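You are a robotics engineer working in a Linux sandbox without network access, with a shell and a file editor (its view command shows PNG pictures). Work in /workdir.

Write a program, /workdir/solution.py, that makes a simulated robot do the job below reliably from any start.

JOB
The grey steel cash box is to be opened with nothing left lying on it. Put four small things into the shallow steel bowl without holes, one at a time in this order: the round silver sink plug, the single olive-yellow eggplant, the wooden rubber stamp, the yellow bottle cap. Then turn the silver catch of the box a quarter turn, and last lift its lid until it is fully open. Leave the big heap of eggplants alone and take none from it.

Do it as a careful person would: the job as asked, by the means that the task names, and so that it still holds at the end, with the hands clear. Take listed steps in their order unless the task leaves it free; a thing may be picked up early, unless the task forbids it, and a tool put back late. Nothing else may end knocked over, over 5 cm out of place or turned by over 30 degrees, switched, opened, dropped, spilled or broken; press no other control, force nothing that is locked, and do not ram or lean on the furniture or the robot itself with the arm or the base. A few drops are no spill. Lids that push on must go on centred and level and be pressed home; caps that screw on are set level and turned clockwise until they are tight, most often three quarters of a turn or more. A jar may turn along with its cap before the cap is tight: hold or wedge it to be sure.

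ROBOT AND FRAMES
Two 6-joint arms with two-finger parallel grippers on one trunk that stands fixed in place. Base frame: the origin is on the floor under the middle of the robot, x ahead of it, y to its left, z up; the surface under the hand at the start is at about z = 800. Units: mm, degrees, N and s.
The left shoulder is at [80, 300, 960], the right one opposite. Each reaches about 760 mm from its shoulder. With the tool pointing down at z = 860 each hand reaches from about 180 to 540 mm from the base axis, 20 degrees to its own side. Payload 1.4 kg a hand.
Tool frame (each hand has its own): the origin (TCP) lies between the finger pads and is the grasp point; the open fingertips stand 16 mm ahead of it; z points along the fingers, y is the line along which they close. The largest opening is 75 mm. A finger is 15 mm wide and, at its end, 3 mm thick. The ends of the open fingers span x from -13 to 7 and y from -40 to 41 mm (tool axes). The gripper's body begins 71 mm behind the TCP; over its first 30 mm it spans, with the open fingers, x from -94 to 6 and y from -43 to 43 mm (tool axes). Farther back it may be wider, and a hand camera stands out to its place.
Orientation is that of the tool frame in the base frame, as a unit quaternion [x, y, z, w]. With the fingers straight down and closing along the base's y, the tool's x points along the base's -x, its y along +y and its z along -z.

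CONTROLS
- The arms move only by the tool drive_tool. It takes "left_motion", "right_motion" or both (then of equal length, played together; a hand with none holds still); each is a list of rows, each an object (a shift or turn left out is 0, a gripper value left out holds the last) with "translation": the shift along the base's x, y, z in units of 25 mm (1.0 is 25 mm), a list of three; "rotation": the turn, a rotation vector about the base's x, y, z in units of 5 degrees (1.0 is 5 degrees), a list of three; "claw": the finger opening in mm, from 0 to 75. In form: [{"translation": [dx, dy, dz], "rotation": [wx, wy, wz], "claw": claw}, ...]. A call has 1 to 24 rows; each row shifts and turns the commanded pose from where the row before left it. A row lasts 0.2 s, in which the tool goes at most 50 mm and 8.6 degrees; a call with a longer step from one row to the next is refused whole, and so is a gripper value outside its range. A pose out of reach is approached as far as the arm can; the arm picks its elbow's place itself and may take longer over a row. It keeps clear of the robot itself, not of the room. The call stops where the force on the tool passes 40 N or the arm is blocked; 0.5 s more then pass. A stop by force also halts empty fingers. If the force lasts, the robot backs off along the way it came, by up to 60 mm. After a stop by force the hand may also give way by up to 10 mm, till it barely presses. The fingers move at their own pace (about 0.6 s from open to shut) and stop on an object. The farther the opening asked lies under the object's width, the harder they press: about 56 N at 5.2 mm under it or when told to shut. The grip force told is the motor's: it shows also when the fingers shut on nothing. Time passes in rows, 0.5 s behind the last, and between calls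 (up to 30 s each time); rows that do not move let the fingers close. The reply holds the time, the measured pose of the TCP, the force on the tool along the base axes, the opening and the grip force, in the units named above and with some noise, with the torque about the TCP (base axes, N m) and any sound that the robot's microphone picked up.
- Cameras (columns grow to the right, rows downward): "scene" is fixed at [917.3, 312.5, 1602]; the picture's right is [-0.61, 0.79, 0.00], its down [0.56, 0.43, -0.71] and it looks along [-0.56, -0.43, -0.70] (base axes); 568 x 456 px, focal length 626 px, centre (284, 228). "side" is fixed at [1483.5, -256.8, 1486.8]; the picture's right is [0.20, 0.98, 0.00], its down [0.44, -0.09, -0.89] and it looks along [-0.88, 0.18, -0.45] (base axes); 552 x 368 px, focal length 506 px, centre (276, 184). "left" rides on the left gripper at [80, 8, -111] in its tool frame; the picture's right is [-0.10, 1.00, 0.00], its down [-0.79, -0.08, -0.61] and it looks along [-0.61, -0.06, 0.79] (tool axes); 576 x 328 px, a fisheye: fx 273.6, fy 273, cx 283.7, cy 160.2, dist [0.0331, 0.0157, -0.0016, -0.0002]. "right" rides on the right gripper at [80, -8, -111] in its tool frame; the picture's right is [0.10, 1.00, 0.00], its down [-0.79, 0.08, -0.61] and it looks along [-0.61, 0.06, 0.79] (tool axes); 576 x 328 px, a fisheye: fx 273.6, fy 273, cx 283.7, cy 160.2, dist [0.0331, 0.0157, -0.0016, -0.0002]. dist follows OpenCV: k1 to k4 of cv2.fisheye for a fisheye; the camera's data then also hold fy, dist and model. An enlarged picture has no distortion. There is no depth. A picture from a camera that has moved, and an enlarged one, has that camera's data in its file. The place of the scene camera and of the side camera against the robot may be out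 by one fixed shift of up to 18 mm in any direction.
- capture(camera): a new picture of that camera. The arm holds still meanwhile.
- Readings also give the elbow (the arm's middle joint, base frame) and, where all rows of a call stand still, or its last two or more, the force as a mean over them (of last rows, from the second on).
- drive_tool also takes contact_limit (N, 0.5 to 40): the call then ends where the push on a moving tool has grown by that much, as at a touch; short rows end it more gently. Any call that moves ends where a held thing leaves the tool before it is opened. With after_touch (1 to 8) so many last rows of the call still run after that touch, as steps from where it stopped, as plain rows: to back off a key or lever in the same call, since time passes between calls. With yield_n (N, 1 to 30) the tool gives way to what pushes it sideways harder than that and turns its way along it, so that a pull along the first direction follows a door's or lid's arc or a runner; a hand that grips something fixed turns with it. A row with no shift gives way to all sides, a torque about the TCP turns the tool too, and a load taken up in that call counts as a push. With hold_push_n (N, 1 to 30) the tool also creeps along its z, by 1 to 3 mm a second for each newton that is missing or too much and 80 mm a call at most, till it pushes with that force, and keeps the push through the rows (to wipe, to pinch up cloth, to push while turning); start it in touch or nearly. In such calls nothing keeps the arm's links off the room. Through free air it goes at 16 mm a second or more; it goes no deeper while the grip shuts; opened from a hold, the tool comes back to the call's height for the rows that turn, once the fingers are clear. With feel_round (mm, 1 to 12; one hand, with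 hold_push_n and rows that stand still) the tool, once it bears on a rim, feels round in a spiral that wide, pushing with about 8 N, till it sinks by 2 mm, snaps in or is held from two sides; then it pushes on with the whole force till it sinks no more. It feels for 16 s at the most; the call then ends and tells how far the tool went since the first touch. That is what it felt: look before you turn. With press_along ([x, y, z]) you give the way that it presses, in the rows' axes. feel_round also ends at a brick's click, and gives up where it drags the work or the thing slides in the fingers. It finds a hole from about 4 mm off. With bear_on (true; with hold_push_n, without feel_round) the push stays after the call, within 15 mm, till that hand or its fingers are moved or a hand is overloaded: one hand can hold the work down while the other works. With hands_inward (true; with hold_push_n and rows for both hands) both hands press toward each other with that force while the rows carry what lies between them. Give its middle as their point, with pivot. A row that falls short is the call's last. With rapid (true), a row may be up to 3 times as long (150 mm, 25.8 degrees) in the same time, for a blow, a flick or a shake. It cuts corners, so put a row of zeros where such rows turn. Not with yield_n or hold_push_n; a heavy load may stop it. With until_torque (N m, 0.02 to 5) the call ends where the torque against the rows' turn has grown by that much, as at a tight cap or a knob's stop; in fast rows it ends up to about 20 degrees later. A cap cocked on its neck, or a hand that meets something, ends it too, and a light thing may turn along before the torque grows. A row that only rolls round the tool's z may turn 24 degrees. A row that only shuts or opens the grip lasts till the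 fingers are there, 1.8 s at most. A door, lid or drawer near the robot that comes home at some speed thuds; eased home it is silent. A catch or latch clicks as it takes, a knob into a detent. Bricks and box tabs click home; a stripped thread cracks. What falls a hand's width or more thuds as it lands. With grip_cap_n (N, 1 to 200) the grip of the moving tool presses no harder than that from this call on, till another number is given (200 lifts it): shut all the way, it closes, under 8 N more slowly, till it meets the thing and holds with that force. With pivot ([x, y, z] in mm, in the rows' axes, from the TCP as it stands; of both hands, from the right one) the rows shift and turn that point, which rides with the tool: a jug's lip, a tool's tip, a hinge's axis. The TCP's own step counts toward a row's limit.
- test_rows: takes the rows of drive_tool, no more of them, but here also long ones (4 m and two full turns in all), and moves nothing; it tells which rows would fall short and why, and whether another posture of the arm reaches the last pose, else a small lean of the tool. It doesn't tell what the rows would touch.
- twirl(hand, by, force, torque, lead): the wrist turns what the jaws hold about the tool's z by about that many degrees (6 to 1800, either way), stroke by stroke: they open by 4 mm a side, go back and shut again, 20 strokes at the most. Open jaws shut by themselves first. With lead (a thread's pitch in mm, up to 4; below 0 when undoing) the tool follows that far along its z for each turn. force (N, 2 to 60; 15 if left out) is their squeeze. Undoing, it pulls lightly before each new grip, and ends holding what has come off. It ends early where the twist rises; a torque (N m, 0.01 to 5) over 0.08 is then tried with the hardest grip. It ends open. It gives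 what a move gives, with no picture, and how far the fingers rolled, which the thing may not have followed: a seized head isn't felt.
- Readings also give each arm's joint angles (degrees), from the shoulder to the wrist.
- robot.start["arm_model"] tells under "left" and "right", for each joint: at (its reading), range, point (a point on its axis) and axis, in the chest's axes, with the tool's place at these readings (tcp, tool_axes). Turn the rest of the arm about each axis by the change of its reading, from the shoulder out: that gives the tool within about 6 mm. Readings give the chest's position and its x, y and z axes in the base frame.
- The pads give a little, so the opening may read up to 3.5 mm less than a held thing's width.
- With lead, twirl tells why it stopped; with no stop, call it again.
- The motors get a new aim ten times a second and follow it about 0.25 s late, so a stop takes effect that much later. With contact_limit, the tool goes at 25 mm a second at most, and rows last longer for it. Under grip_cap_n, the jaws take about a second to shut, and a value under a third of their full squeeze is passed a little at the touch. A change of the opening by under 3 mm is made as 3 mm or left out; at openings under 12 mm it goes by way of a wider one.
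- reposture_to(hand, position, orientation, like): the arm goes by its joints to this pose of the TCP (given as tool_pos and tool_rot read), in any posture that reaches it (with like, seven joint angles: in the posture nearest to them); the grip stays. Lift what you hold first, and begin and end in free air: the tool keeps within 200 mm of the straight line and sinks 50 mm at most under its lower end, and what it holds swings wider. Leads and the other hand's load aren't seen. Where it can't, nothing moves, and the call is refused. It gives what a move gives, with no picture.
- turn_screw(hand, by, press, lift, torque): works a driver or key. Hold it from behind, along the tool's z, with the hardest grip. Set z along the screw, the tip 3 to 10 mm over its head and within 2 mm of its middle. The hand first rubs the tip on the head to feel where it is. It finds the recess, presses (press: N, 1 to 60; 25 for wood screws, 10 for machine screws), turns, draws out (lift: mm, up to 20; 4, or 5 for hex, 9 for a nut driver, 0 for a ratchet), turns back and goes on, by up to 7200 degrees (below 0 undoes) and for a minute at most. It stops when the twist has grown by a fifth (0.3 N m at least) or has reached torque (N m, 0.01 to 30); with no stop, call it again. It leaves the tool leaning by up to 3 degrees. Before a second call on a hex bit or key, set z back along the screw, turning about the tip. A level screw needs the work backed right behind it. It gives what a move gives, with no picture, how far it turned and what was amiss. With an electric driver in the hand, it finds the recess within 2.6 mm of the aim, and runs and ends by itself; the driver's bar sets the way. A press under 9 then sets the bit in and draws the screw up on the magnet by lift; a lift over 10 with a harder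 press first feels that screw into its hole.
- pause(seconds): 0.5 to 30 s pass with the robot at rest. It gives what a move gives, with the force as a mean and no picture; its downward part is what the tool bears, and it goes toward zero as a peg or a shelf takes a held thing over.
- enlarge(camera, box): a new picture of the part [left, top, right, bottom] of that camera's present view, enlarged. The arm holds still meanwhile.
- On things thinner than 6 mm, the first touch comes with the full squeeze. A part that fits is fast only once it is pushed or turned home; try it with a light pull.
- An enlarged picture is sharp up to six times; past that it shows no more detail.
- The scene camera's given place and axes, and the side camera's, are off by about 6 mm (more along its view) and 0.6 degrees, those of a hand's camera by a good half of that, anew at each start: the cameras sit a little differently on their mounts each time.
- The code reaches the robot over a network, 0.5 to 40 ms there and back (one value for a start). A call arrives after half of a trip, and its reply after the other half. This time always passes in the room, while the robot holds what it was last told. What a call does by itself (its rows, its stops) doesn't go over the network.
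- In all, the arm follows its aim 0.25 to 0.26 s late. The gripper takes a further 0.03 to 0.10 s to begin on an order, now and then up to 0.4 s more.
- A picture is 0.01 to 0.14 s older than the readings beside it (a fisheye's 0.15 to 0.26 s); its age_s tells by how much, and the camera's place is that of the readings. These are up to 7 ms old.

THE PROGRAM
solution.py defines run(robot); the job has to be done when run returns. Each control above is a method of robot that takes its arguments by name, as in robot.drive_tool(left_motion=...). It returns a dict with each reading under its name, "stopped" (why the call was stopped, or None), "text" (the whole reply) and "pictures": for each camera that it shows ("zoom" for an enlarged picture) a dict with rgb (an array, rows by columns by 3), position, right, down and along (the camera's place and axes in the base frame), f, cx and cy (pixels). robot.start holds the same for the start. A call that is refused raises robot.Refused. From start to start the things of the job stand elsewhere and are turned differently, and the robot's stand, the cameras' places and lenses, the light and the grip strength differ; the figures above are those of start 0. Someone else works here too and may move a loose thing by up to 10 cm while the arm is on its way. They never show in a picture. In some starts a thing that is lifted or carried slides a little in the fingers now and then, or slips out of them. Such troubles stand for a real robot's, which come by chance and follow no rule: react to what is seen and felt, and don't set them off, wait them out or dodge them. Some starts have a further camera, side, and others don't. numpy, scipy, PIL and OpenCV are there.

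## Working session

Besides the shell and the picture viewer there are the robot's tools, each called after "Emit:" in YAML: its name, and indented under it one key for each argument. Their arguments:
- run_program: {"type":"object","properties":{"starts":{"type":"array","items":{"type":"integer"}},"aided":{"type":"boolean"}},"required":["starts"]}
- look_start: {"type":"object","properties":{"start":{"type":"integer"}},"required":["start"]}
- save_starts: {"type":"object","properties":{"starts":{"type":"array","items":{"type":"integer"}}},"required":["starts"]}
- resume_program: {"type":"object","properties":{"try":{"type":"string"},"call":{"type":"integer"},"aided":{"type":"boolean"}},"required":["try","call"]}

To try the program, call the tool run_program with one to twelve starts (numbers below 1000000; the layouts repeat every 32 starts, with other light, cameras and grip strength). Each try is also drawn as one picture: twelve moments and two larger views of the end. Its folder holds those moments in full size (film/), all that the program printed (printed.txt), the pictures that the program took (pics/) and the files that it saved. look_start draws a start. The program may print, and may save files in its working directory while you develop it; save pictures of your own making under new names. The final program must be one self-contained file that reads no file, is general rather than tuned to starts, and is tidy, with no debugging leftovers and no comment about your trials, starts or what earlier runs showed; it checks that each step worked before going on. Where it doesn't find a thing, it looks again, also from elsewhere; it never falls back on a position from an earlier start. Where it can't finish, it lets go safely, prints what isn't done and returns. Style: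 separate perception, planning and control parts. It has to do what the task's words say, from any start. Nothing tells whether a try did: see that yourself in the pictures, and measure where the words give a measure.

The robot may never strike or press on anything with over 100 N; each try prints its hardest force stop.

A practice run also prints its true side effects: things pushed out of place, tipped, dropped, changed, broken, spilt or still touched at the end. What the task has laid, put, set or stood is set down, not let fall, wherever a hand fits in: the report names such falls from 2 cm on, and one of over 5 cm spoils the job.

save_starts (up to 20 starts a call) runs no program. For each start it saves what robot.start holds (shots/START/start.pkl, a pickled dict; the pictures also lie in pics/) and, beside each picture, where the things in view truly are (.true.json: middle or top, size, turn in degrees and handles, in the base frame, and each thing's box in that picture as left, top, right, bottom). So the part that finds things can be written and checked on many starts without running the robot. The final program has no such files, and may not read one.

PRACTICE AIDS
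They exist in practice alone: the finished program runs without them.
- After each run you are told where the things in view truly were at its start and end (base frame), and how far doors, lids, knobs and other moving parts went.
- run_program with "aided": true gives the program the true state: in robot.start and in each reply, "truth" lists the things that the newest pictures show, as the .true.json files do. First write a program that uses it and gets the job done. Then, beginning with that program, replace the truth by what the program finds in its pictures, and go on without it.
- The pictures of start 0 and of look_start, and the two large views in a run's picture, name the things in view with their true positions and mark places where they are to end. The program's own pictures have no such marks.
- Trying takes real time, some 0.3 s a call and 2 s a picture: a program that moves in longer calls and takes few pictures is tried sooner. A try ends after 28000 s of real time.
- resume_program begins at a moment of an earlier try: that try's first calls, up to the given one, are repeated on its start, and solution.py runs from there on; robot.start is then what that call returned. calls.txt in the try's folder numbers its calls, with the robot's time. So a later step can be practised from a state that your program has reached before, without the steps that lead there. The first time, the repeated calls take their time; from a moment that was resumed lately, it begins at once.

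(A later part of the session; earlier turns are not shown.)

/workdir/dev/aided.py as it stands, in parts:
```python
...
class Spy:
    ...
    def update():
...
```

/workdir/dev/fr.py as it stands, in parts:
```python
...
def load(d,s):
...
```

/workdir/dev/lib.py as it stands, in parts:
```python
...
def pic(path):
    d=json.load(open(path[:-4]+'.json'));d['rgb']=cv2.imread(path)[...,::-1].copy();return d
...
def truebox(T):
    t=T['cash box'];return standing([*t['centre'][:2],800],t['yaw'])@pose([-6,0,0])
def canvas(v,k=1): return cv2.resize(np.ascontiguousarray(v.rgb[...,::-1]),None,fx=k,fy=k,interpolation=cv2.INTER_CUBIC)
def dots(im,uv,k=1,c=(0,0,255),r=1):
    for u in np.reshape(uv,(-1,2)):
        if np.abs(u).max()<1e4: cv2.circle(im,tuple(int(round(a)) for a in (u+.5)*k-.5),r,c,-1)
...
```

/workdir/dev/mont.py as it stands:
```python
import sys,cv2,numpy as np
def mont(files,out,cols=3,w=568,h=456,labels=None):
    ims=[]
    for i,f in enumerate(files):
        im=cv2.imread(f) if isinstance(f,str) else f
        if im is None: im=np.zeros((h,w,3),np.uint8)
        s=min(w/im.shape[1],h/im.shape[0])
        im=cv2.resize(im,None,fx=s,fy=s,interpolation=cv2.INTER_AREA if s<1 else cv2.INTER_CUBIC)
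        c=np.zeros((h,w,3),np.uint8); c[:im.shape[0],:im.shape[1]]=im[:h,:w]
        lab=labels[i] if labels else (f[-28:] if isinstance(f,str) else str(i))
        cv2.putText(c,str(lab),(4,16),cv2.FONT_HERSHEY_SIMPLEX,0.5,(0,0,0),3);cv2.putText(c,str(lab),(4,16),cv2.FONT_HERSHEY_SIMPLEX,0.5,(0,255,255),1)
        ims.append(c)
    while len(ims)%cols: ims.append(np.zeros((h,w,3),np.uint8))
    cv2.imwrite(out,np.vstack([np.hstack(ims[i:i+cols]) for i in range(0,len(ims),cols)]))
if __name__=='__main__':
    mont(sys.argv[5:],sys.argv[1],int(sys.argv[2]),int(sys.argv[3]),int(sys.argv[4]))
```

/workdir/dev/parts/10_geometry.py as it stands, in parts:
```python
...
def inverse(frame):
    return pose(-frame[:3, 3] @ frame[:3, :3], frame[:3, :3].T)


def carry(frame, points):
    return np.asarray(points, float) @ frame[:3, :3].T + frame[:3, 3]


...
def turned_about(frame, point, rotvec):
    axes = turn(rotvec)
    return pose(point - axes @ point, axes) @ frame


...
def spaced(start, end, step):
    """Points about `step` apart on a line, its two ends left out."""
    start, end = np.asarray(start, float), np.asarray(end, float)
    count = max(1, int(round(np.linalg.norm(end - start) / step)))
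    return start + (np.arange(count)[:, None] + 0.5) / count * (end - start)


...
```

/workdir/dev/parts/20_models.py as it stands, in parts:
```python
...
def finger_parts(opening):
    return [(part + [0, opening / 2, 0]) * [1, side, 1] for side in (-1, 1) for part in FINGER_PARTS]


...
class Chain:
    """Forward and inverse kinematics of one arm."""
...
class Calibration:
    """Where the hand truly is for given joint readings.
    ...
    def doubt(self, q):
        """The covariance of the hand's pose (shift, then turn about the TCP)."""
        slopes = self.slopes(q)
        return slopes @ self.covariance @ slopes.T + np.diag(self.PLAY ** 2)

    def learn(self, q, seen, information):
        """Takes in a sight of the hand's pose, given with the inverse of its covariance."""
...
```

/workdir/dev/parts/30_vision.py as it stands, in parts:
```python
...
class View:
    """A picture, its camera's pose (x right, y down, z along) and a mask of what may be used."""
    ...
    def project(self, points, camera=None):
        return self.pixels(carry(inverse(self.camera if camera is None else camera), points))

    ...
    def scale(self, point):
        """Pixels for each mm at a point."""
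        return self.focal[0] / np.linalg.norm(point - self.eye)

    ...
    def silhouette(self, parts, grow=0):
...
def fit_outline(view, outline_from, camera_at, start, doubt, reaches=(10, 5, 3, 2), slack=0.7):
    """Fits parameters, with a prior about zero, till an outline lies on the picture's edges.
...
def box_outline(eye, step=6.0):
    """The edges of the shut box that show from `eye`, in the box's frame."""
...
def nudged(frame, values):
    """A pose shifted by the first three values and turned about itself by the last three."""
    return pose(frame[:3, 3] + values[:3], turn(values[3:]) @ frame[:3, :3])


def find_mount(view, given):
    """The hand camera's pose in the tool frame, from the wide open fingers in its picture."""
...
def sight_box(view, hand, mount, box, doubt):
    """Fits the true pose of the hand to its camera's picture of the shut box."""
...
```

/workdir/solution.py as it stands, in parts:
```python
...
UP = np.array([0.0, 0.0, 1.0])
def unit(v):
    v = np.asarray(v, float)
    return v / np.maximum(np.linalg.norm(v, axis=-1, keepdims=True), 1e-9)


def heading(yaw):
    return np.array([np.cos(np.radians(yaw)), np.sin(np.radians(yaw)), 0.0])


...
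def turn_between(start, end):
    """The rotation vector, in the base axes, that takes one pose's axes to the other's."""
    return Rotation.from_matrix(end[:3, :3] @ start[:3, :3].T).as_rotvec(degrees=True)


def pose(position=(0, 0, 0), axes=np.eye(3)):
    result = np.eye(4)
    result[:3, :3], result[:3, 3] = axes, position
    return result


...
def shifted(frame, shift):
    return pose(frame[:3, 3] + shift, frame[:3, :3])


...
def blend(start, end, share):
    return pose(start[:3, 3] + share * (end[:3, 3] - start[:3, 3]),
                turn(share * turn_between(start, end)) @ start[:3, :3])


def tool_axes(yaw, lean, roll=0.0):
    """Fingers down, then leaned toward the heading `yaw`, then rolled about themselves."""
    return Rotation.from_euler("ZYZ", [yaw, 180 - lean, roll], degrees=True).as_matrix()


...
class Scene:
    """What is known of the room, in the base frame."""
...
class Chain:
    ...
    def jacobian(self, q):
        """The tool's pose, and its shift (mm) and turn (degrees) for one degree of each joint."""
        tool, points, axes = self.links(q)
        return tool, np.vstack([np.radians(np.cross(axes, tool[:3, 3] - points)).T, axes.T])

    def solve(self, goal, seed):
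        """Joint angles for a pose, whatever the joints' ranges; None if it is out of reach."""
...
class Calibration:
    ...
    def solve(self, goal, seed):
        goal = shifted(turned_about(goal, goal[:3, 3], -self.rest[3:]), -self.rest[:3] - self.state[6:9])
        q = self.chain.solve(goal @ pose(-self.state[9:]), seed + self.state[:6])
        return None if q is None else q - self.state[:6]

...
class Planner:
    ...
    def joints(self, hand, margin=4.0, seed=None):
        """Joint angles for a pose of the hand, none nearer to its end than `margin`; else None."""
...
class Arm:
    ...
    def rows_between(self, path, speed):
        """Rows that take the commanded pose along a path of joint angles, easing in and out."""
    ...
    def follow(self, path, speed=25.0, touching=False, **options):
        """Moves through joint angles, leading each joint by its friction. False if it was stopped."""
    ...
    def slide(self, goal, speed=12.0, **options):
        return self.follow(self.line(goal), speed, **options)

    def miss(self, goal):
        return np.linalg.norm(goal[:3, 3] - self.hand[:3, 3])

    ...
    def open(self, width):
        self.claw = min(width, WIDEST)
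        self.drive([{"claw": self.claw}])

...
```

```bash
cd /workdir; cat > dev/exp2.py <<'E'

import pickle
class Arm2(Arm):
    wait=0;FR=1.0
    def read(self,reply):
        self.reply=reply;s=self.side
        tool=pose(reply[s+'_tool_pos'],Rotation.from_quat(reply[s+'_tool_rot']).as_matrix())
        self.q=self.chain.solve(tool,np.array(reply[s+"_joint angles"])[self.chain.joints]);self.width=reply[s+'_width']
    def drive(self,rows,**o):
        Arm.drive(self,rows+[{}]*min(self.wait,24-len(rows)),**o);self.trace.append((self.q.copy(),self.reply['t']))
    def nudge(self,goal,share):
        hand=self.hand;J=self.chain.jacobian(self.q)[1];W=np.array([1,1,1.3,1.2,1.2,1.2])[:,None]
        e=np.r_[goal[:3,3]-hand[:3,3],turn_between(hand,goal)]*W[:,0];J=J*W;lam=np.array([1,2,1.5,.5,.5,.3]);use=np.ones(6,bool)
        for k in range(3):
            A=J*use;dq=np.linalg.solve(A.T@A+np.diag(lam**2),A.T@e);use=np.abs(dq)>np.array([.1,.15,.2,.2,.2,.5])
        dq=dq*use;new=np.where(use,np.sign(dq),self.drag);q0=self.q
        lead=dq+share*self.FRICTION*(new-self.drag)
        stops,rows=self.rows_between([self.aim,self.aim+lead],6);self.drive(rows);self.aim=stops[-1]
        moved=np.abs(self.q-q0)>0.08
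        self.drag=np.where(moved,np.sign(self.q-q0),np.clip(self.drag+(lead-(self.q-q0))/self.FRICTION,-1,1));self.sag=self.aim-self.q-self.FRICTION*self.drag
    def shake(self,goal):
        q=self.calibration.solve(goal,self.q);base=self.aim+(q-self.q)-self.FRICTION*self.drag;rows=[];a=self.aim
        for k in (-1.3,1.0,-0.7,0.4,0):
            b=base+k*self.FRICTION*np.array([1,1,-1,1,1,1]);rows+=self.rows_between([a,b],50)[1];a=b
        self.drive(rows);self.aim=a;self.drag=np.zeros(6);self.sag=self.aim-self.q
def run(robot):
    np.set_printoptions(suppress=True,linewidth=200,precision=1)
    arm=Arm2(robot,'right');arm.trace=[];out=[];plan=Planner(arm,Scene());data=[]
    arm.slide(shifted(arm.hand,80*UP),25)
    for var in ('plain','wait','nudge','nudge.6','shake'):
        arm.wait=0 if var=='plain' else 3;E=[];rng=np.random.default_rng(0)
        for r,lean,z in [(r,l,z) for _ in range(3) for r,l,z in((420,12,885),(500,20,890),(570,35,890),(610,45,925),(610,55,925))]:
            az=rng.uniform(-8,12);ax=tool_axes(az,lean);G=pose(np.array([60,-300,z])+heading(az)*r,ax);H=shifted(G,48*unit(UP*.7-ax[:,2]))
            arm.follow([plan.joints(H,0)],30);arm.trace=[];arm.slide(blend(G,H,.25),12);arm.slide(G,6);e=[arm.hand[:3,3]-G[:3,3]]
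            for k in range(3):
                if arm.miss(G)>1.5:
                    if var in('plain','wait'):arm.slide(G)
                    elif var=='shake':arm.shake(G)
                    else: arm.nudge(G,1 if var=='nudge' else .6)
                e.append(arm.hand[:3,3]-G[:3,3])
            arm.drive([{}]*5);e.append(arm.hand[:3,3]-G[:3,3]);E.append(e);arm.slide(H)
        E=np.array(E);N=np.linalg.norm(E,axis=2);print(var,'mean',N.mean(0),'max',N.max(0),'z rms',np.sqrt((E[...,2]**2).mean(0)),'by pose',N[:,-1].reshape(3,5).mean(0));data.append(E)
    pickle.dump(data,open('e.pkl','wb'))
E
cat dev/parts/[1-5]*.py dev/exp2.py > solution.py
```

```text
(no output)
```

Emit:
run_program:
  starts: [1,28]
  aided: true

```text
start 1: the program ran to its end; ended at 998 s after 484 calls; force stops 0; side effects: none; picture: runs/012_start1/film.png
truly, at the start (base frame, mm): plug middle [461.0, -22.0, 880.0], turned -1.0 degrees; scale bowl middle [575.0, -255.0, 822.0], turned -145.0 degrees; eggplant middle [487.0, 96.0, 894.0], turned -121.0 degrees; rubber stamp middle [555.0, 52.0, 906.0], turned -120.0 degrees; lid middle [442.0, 46.0, 873.0], turned -90.0 degrees; cash box catch middle [507.0, -68.0, 873.0], turned to 0.0 degrees (shut 0.0, open 90.0); cash box lid middle [489.0, 28.0, 865.0], turned to -0.0 degrees (shut 0.0, open 100.0); cash box middle [487.0, 24.0, 834.0], turned -120.0 degrees
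truly, at the end (base frame, mm): plug middle [461.0, -22.0, 880.0], turned -1.0 degrees; scale bowl middle [575.0, -255.0, 822.0], turned -145.0 degrees; eggplant middle [487.0, 96.0, 894.0], turned -121.0 degrees; rubber stamp middle [555.0, 52.0, 906.0], turned -120.0 degrees; lid middle [442.0, 46.0, 873.0], turned -90.0 degrees; cash box catch middle [507.0, -68.0, 873.0], turned to 0.0 degrees (shut 0.0, open 90.0); cash box lid middle [489.0, 28.0, 865.0], turned to -0.0 degrees (shut 0.0, open 100.0); cash box middle [487.0, 24.0, 834.0], turned -120.0 degrees; weathered board middle [848.0, -477.0, 808.0], turned -95.0 degrees; eggplant middle [984.0, -231.0, 818.0], turned -106.0 degrees; pink rag middle [965.0, -379.0, 809.0], its own corners [[898.0, -343.0, 801.0], [903.0, -437.0, 801.0], [1048.0, -404.0, 801.0], [1036.0, -311.0, 801.0]], 46% lying open; eggplant middle [1042.0, -265.0, 823.0], turned 99.0 degrees; started bag middle [1037.0, -157.0, 813.0], its own corners [[1148.0, -71.0, 819.0], [1053.0, -19.0, 842.0], [942.0, -246.0, 822.0], [1024.0, -288.0, 808.0]], 88% lying open
truly, parts that move: cash box catch turns from 0 (shut) to 90 (open) degrees: 0 at the start, 0 to 0 on the way, 0 at the end; cash box lid turns from 0 (shut) to 100 (open) degrees: -0 at the start, -0 to -0 on the way, -0 at the end
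plain mean [2.3 2.8 3.1 2.3 2.4] max [ 4.8 10.1  8.   7.4  7.4] z rms [2.  3.4 3.5 2.5 2.6] by pose [1.5 1.4 3.2 3.3 2.6]
wait mean [1.9 2.9 2.  1.7 1.7] max [ 3.2 11.8 10.   4.2  4.2] z rms [1.5 4.  2.6 1.5 1.5] by pose [1.3 1.3 1.1 3.5 1.2]
nudge mean [2.2 2.  1.8 1.7 1.7] max [5.6 7.9 4.4 2.9 2.8] z rms [1.9 1.9 1.2 1.1 1.1] by pose [1.6 1.1 1.4 2.2 2.1]
nudge.6 mean [2.  1.5 1.2 1.2 1.2] max [4.9 4.  2.2 2.3 2.1] z rms [1.9 1.1 0.8 1.  0.9] by pose [1.1 0.7 1.6 1.3 1.4]
shake mean [2.6 2.5 1.6 1.4 1.4] max [7.  6.8 6.2 5.1 4.9] z rms [2.4 2.6 1.8 1.5 1.5] by pose [1.  1.2 1.4 2.2 1.1]

start 28: the program ran to its end; ended at 1072 s after 526 calls; force stops 0; side effects: none; picture: runs/012_start28/film.png
truly, at the start (base frame, mm): plug middle [447.0, -18.0, 880.0], turned -90.0 degrees; scale bowl middle [472.0, -258.0, 822.0], turned -171.0 degrees; eggplant middle [437.0, 96.0, 894.0], turned -121.0 degrees; rubber stamp middle [505.0, 52.0, 906.0], turned -120.0 degrees; lid middle [392.0, 46.0, 873.0], turned -90.0 degrees; cash box catch middle [457.0, -68.0, 873.0], turned to 0.0 degrees (shut 0.0, open 90.0); cash box lid middle [439.0, 28.0, 865.0], turned to -0.0 degrees (shut 0.0, open 100.0); cash box middle [437.0, 24.0, 834.0], turned -120.0 degrees; weathered board middle [798.0, -477.0, 808.0], turned -95.0 degrees
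truly, at the end (base frame, mm): plug middle [447.0, -18.0, 880.0], turned -90.0 degrees; scale bowl middle [472.0, -258.0, 822.0], turned -171.0 degrees; eggplant middle [437.0, 96.0, 894.0], turned -121.0 degrees; rubber stamp middle [505.0, 52.0, 906.0], turned -120.0 degrees; lid middle [392.0, 46.0, 873.0], turned -90.0 degrees; cash box catch middle [457.0, -68.0, 873.0], turned to 0.0 degrees (shut 0.0, open 90.0); cash box lid middle [439.0, 28.0, 865.0], turned to -0.0 degrees (shut 0.0, open 100.0); cash box middle [437.0, 24.0, 834.0], turned -120.0 degrees; weathered board middle [798.0, -477.0, 808.0], turned -95.0 degrees; eggplant middle [934.0, -231.0, 818.0], turned -106.0 degrees; pink rag middle [915.0, -379.0, 809.0], its own corners [[848.0, -343.0, 801.0], [853.0, -437.0, 801.0], [998.0, -404.0, 801.0], [986.0, -311.0, 801.0]], 46% lying open; eggplant middle [992.0, -265.0, 823.0], turned 99.0 degrees; started bag middle [987.0, -157.0, 813.0], its own corners [[1098.0, -71.0, 819.0], [1003.0, -19.0, 842.0], [892.0, -246.0, 822.0], [974.0, -288.0, 808.0]], 88% lying open; eggplant middle [1034.0, -276.0, 814.0], turned 83.0 degrees; eggplant middle [1021.0, -253.0, 821.0], turned -49.0 degrees; eggplant middle [1029.0, -310.0, 820.0], turned 22.0 degrees
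truly, parts that move: cash box catch turns from 0 (shut) to 90 (open) degrees: 0 at the start, 0 to 0 on the way, 0 at the end; cash box lid turns from 0 (shut) to 100 (open) degrees: -0 at the start, -0 to -0 on the way, -0 at the end
plain mean [2.9 4.4 3.1 2.7 3. ] max [ 5.1 12.8  8.1  7.1  9.6] z rms [2.2 4.6 3.2 2.9 3.4] by pose [1.7 6.8 1.4 4.  1.1]
wait mean [2.4 4.  3.7 2.6 2.7] max [ 5.3 14.6  9.9  7.9  8.1] z rms [1.6 5.1 4.6 3.2 3.2] by pose [2.3 2.2 3.4 4.1 1.3]
nudge mean [3.6 3.9 3.8 3.6 3.6] max [ 9.2 12.1 11.6 12.3 12.4] z rms [3.3 4.1 3.6 3.7 3.7] by pose [1.5 5.5 5.1 1.5 4.6]
nudge.6 mean [2.3 1.7 1.7 1.6 1.6] max [4.5 3.8 5.1 4.  4. ] z rms [1.8 1.7 1.5 1.4 1.4] by pose [1.3 2.2 1.8 1.4 1.3]
shake mean [2.6 2.4 1.4 1.1 1.1] max [ 6.1 10.7  5.4  1.5  1.5] z rms [2.6 3.  1.4 0.7 0.7] by pose [1.2 1.1 1.2 1.  1. ]
```

```bash
cd /workdir; python3 - <<'E'
exec(open('dev/lib.py').read())
F=sorted(glob.glob('runs/007_start17/pics/*_right.png'));print(len(F))
mont([F[i] for i in (1,2,3,4,6,7,8,11,13,16,18,21,22,23,25)],'v/a.png',3,520,296,labels=[F[i][-13:] for i in (1,2,3,4,6,7,8,11,13,16,18,21,22,23,25)])
E
```

```text
33
```

View /workdir/v/a.png

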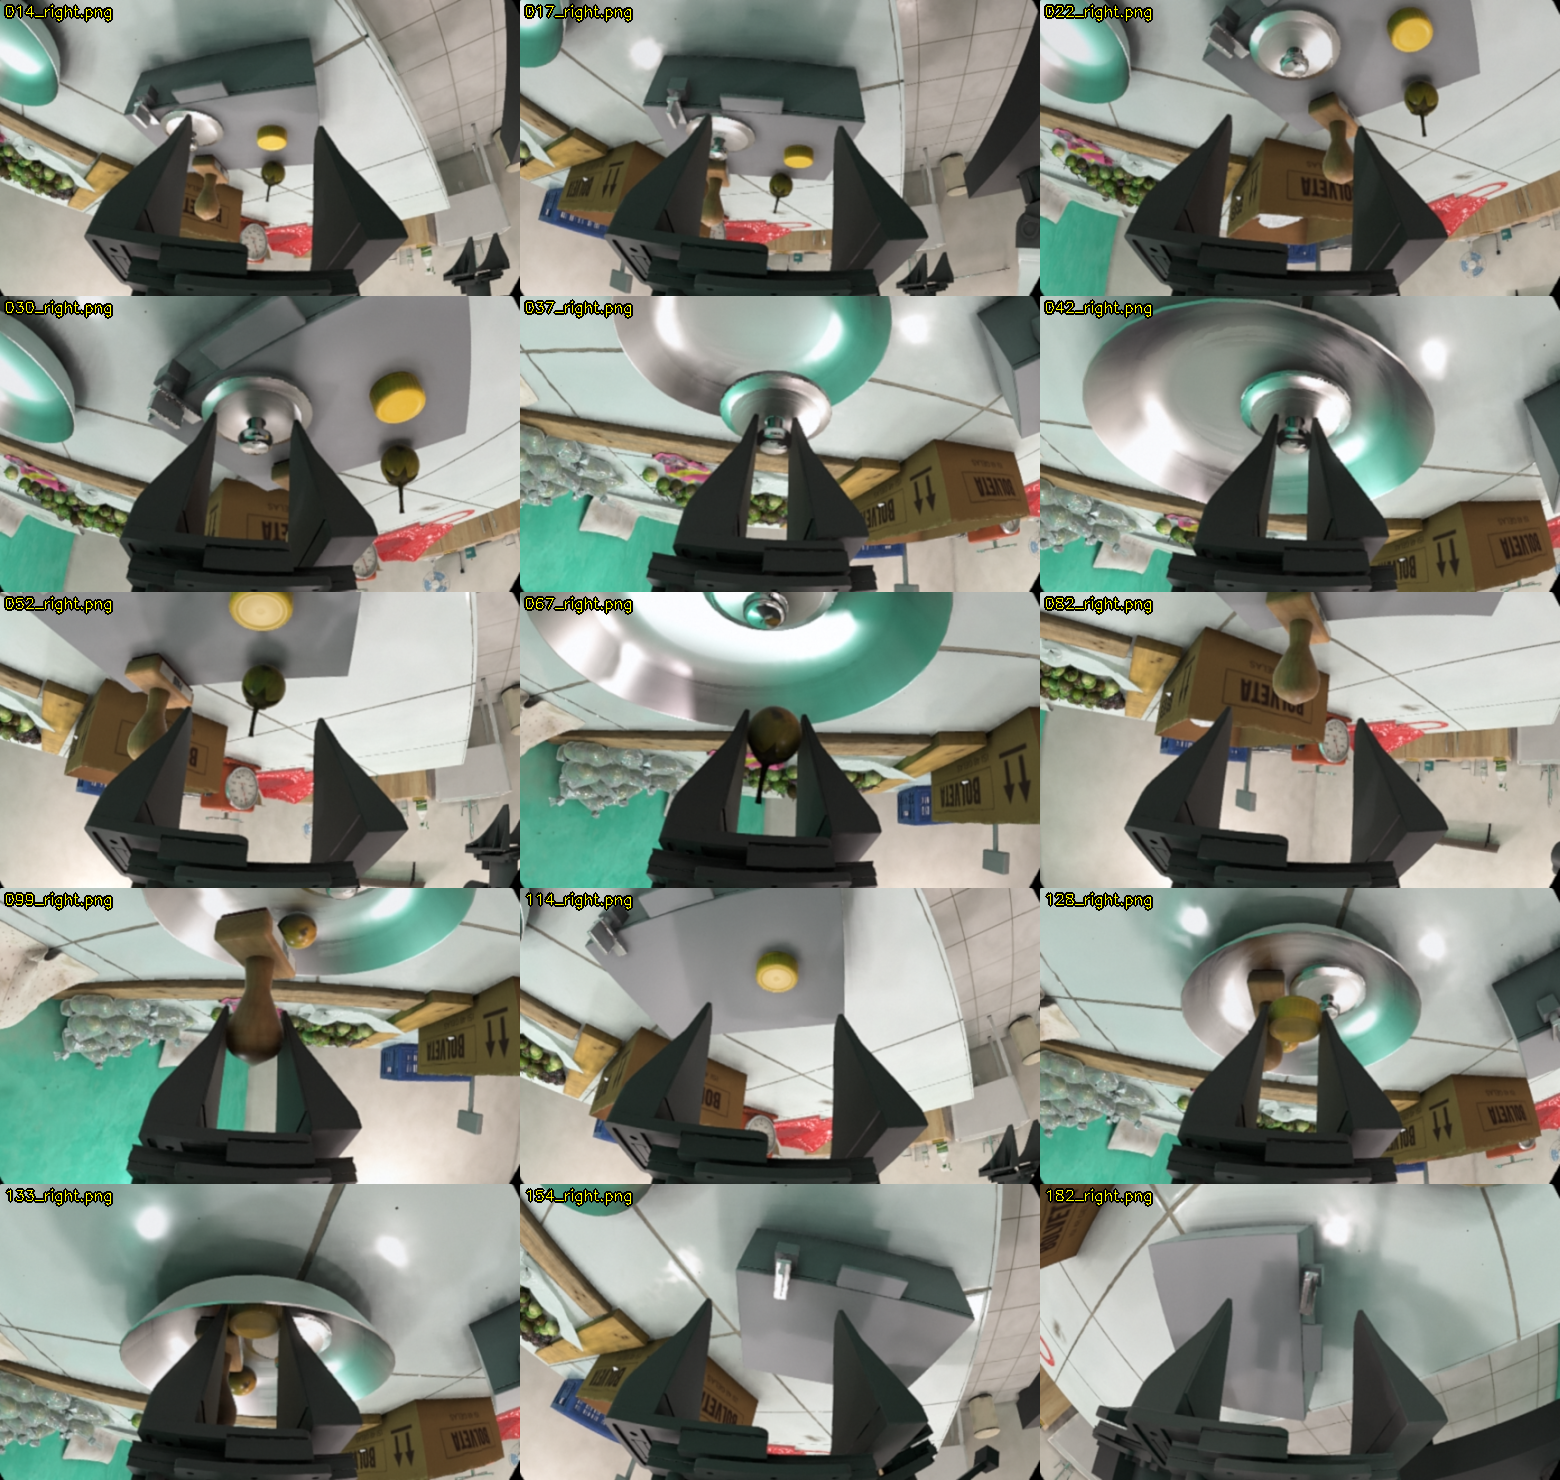

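```bash
cd /workdir; python3 - <<'E'
exec(open('dev/lib.py').read())
F=[];Lb=[]
for s in (3,5,7,9,11,13,15,17,19,21,28,31):
    z=sorted(glob.glob(f'runs/007_start{s}/pics/*_zoom.png'));sc=sorted(glob.glob(f'runs/007_start{s}/pics/*_scene.png'))
    F+=[z[0],z[1]];Lb+=[f'{s} {pic(z[0])["position"]}',str(s)]
mont(F,'v/a.png',6,265,215,labels=Lb)
print([ (s,np.round(pic(f'shots/{s}/pics/'+[f for f in os.listdir(f'shots/{s}/pics') if f.endswith('scene.png')][0])['position']).astype(int).tolist()) for s in range(32)])
E
```

```text
[(0, [917, 312, 1602]), (1, [881, 578, 1468]), (2, [853, 404, 1612]), (3, [148, 390, 1678]), (4, [689, 427, 1678]), (5, [824, -552, 1553]), (6, [906, 435, 1614]), (7, [997, -354, 1408]), (8, [974, -333, 1480]), (9, [798, 500, 1537]), (10, [1163, 552, 1770]), (11, [810, 279, 1684]), (12, [644, 377, 1675]), (13, [891, 523, 1467]), (14, [1061, -312, 1547]), (15, [591, 450, 1675]), (16, [872, -470, 1654]), (17, [512, 523, 1672]), (18, [862, 534, 1494]), (19, [855, 131, 1682]), (20, [953, 503, 1439]), (21, [836, -526, 1550]), (22, [681, -637, 1558]), (23, [878, -404, 1625]), (24, [978, -18, 1658]), (25, [846, -537, 1484]), (26, [987, 155, 1638]), (27, [941, -88, 1665]), (28, [181, 456, 1671]), (29, [702, -639, 1587]), (30, [943, 244, 1668]), (31, [289, 695, 1956])]
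```

View /workdir/v/a.png

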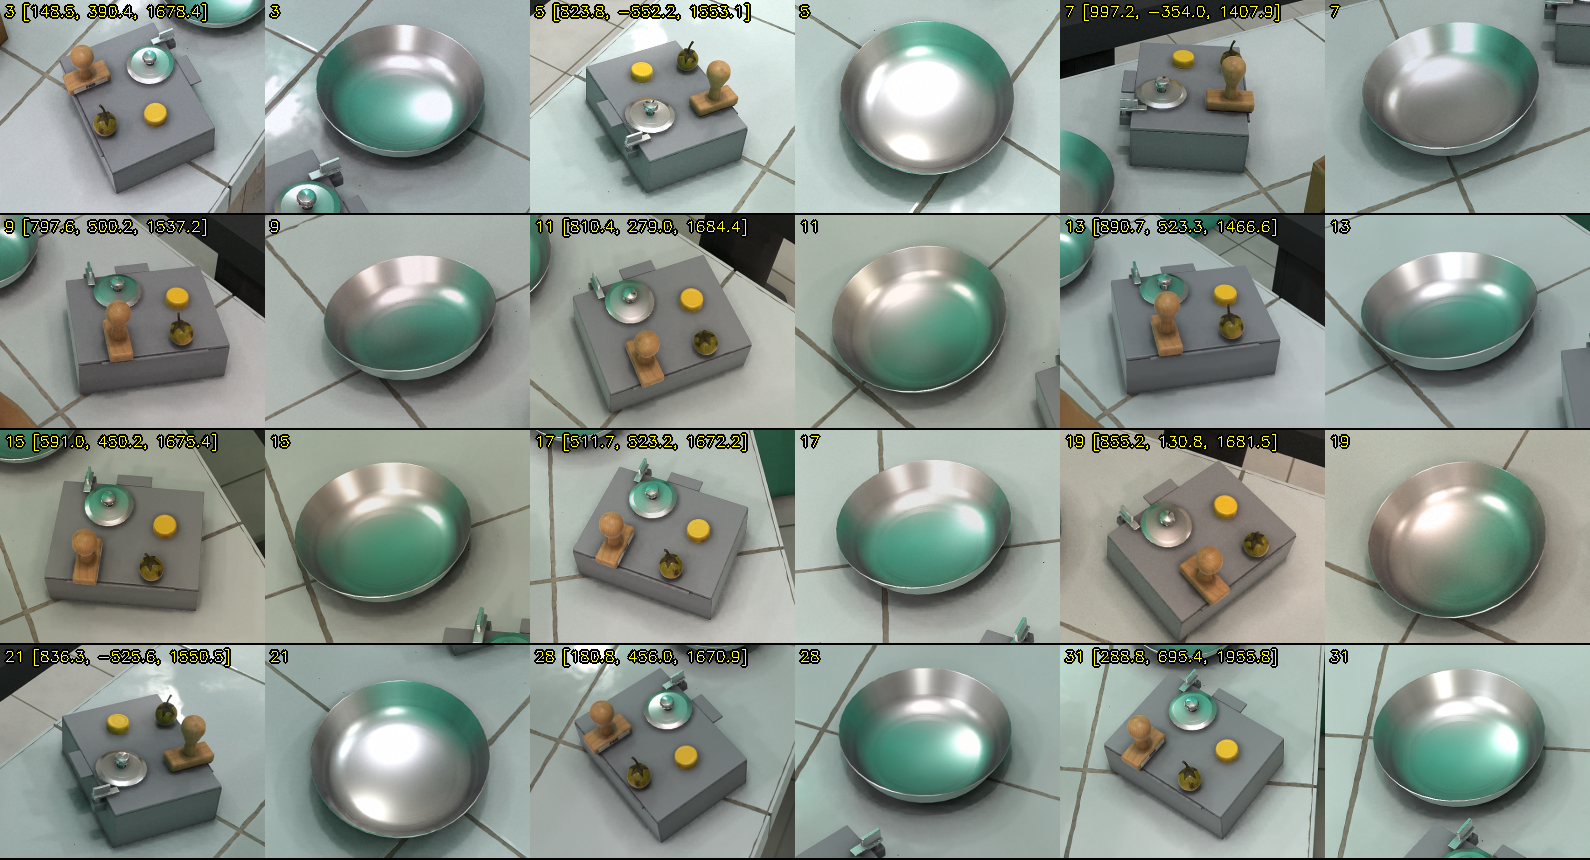

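```bash
cd /workdir; cat > dev/mkdata.py <<'E'
exec(open('/workdir/dev/lib.py').read())
def tool(r,h='right'):return pose(r[h+'_tool_pos'],Rotation.from_quat(r[h+'_tool_rot']).as_matrix())
def register(v,B):
    c0=v.camera;doubt=np.diag(np.array([20,20,20,.6,.6,.6])**2)
    at=lambda x:inverse(B)@shifted(turned_about(c0,B[:3,3],x[3:]),x[:3])
    fits=[fit_outline(v,box_outline,at,np.r_[c0[:3,:3]@[a,b,0],0,0,0],doubt,np.ceil(np.array([12,8,5,3,2])*max(1,v.scale(B[:3,3])*.7))) for a in(-14,0,14) for b in(-14,0,14)]
    f=max(fits,key=lambda f:f.hits);return B@at(f.values),f
out=[]
for d in sorted(glob.glob('runs/00[67]_start*')):
    s=int(d.split('start')[1]);st=pickle.load(open(f'shots/{s}/start.pkl','rb'));L=pickle.load(open(d+'/calls.pkl','rb'))
    ch=Chain(st['arm_model']['right'],np.array(st['chest position']));cal=Calibration(ch)
    v=View(pic(d+'/pics/000_right.png'));given=inverse(tool(st))@v.camera;mount,_=find_mount(v,given);cams={};last=st;n=0
    for i,(name,kw,r,T) in enumerate(L):
        if name=='drive_tool': last=r;continue
        cam=kw['camera'];f=f"{d}/pics/{i+1:03d}_{'zoom' if name=='enlarge' else cam}.png"
        if cam=='left' or not os.path.exists(f):continue
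        B=truebox(T);v=View(pic(f));e=dict(file=f,s=s,cam=cam,zoom=name=='enlarge',T=T,width=last['right_width'],t=last['t'],reply=last)
        if cam=='right':
            q=ch.solve(v.camera@inverse(given),np.array(last['right_joint angles'])[ch.joints]);hand=cal.hand(q);v.camera=hand@mount
            if last['right_width']>74 and T['cash box lid']['now']<1:
                v.free=~v.silhouette([carry(hand,p) for p in finger_parts(75)]+[carry(hand,np.vstack([spaced((7,-60,-57),(7,60,-57),10),spaced((7,-55,-100),(7,55,-100),10)]))],4)
                ft=sight_box(v,hand,mount,B,cal.doubt(q))
                if ft.hits>30 and ft.share>.4:cal.learn(q,nudged(hand,ft.values),ft.information)
            e.update(hand=cal.hand(q),camera=cal.hand(q)@mount)
        else:
            if cam not in cams:
                if name!='enlarge':continue
                cams[cam],ft=register(v,B);print(s,cam,ft.values,round(ft.share,2),end=' | ')
            e.update(camera=cams[cam])
        out.append(e)
    print()
pickle.dump(out,open('v/data.pkl','wb'));print(len(out))
E
time python3 dev/mkdata.py
```

```text
1 scene [  1.3   4.6 -19.1  -0.1  -0.3   0.2] 0.82 | 1 side [  3.4  10.2 -13.8  -0.    0.    0.4] 0.59 | 
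2 scene [ 11.4   1.3 -12.1  -0.3   0.1   0.3] 0.75 | 2 side [18.   1.6 -7.5  0.  -0.   0.1] 0.54 | 
11 scene [-15.8   3.6  -2.8  -1.3   0.6   0.4] 0.52 | 11 side [-6.3  2.2  1.2  0.4  0.5 -0.3] 0.76 | 
13 scene [-24.7 -15.5 -31.7  -1.7   0.8   0. ] 0.6 | 13 side [ 16.7  29.4 -38.6   0.    0.   -0.3] 0.49 | 
15 scene [-10.9  -6.3 -12.7  -0.8   0.8  -0.7] 0.84 | 15 side [-10.6  -5.3 -11.5  -0.   -0.1  -0.2] 0.85 | 
17 scene [-0.3  2.1 -2.8 -0.6  0.1  0. ] 0.84 | 17 side [-0.4  2.7 -2.   0.   0.   0. ] 0.8 | 
19 scene [-12.3 -12.1 -18.6  -0.9   0.5  -0.2] 0.7 | 19 side [-17.2   5.6   6.9  -0.   -0.   -0. ] 0.06 | 
21 scene [-13.9  11.3  -5.8   0.8   0.   -0.1] 0.7 | 21 side [-14.1   4.9   9.3   0.   -0.    0.1] 0.74 | 
28 scene [ -5.1   2.6 -10.   -0.1   0.   -0.2] 0.69 | 28 side [-6.6  5.3 -6.2  0.1 -0.  -0.1] 0.79 | 
3 scene [-7.1 14.3  2.3 -0.   0.  -0.4] 0.69 | 3 side [-5.3 12.  -1.5  0.  -0.1 -0.2] 0.85 | 
31 scene [  3.4  -0.4 -12.6  -0.5  -0.3  -0.3] 0.83 | 31 side [  3.    1.  -10.9  -0.   -0.2  -0.3] 0.76 | 
5 scene [ 5.9 -8.3  3.5  0.7 -0.5  0.1] 0.76 | 5 side [-17.4   0.4   9.5   0.    0.    0. ] 0.0 | 
7 scene [  2.6   6.  -22.1   0.1  -0.7  -0.5] 0.62 | 7 side [-10.8  11.4 -30.5   0.4   0.2   0.1] 0.54 | 
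9 scene [16.8 -2.5  4.5 -1.1 -0.1  0. ] 0.74 | 9 side [-3.7 -5.3  6.2 -0.  -0.  -0. ] 0.07 | 
185
real	0m13.253s
user	0m12.162s
sys	0m0.998s
```

```bash
cd /workdir; ls runs/007_start13/pics/*.png | wc -l; ls runs/007_start13/pics/*.png | sed 's/.*\///' | head -14 | tr '\n' ' '; head -14 runs/007_start13/calls.txt | tr '\n' ';'; python3 - <<'E'
exec(open('dev/lib.py').read())
D=pickle.load(open('v/data.pkl','rb'));ims=[]
L=pickle.load(open('runs/007_start13/calls.pkl','rb'));print([l[0] for l in L[:14]])
for s in (13,11,7,5):
    e=[e for e in D if e['s']==s and e['cam']=='scene' and e['zoom']][0];v=View(pic(e['file']));v.camera=e['camera'];B=truebox(e['T']);im=canvas(v,1.6)
    dots(im,v.project(box_outline(carry(inverse(B),v.eye)).moved(B).points),1.6);ims.append(im)
mont(ims,'v/a.png',2,760,730)
E
```

```text
84
000_left.png 000_right.png 000_scene.png 000_side.png 001_scene.png 007_zoom.png 008_zoom.png 009_zoom.png 010_zoom.png 014_right.png 017_right.png 018_scene.png 022_right.png 023_scene.png 1 0.1 s capture;2 2.1 s drive_tool;3 4.6 s drive_tool;4 6.6 s drive_tool;5 8.9 s drive_tool;6 9.0 s enlarge;7 9.0 s enlarge;8 9.1 s enlarge;9 9.1 s enlarge;10 14.1 s drive_tool;11 14.9 s drive_tool;12 14.9 s capture;13 17.1 s drive_tool;14 17.9 s drive_tool;['capture', 'drive_tool', 'drive_tool', 'drive_tool', 'drive_tool', 'enlarge', 'enlarge', 'enlarge', 'enlarge', 'drive_tool', 'drive_tool', 'capture', 'drive_tool', 'drive_tool']
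```

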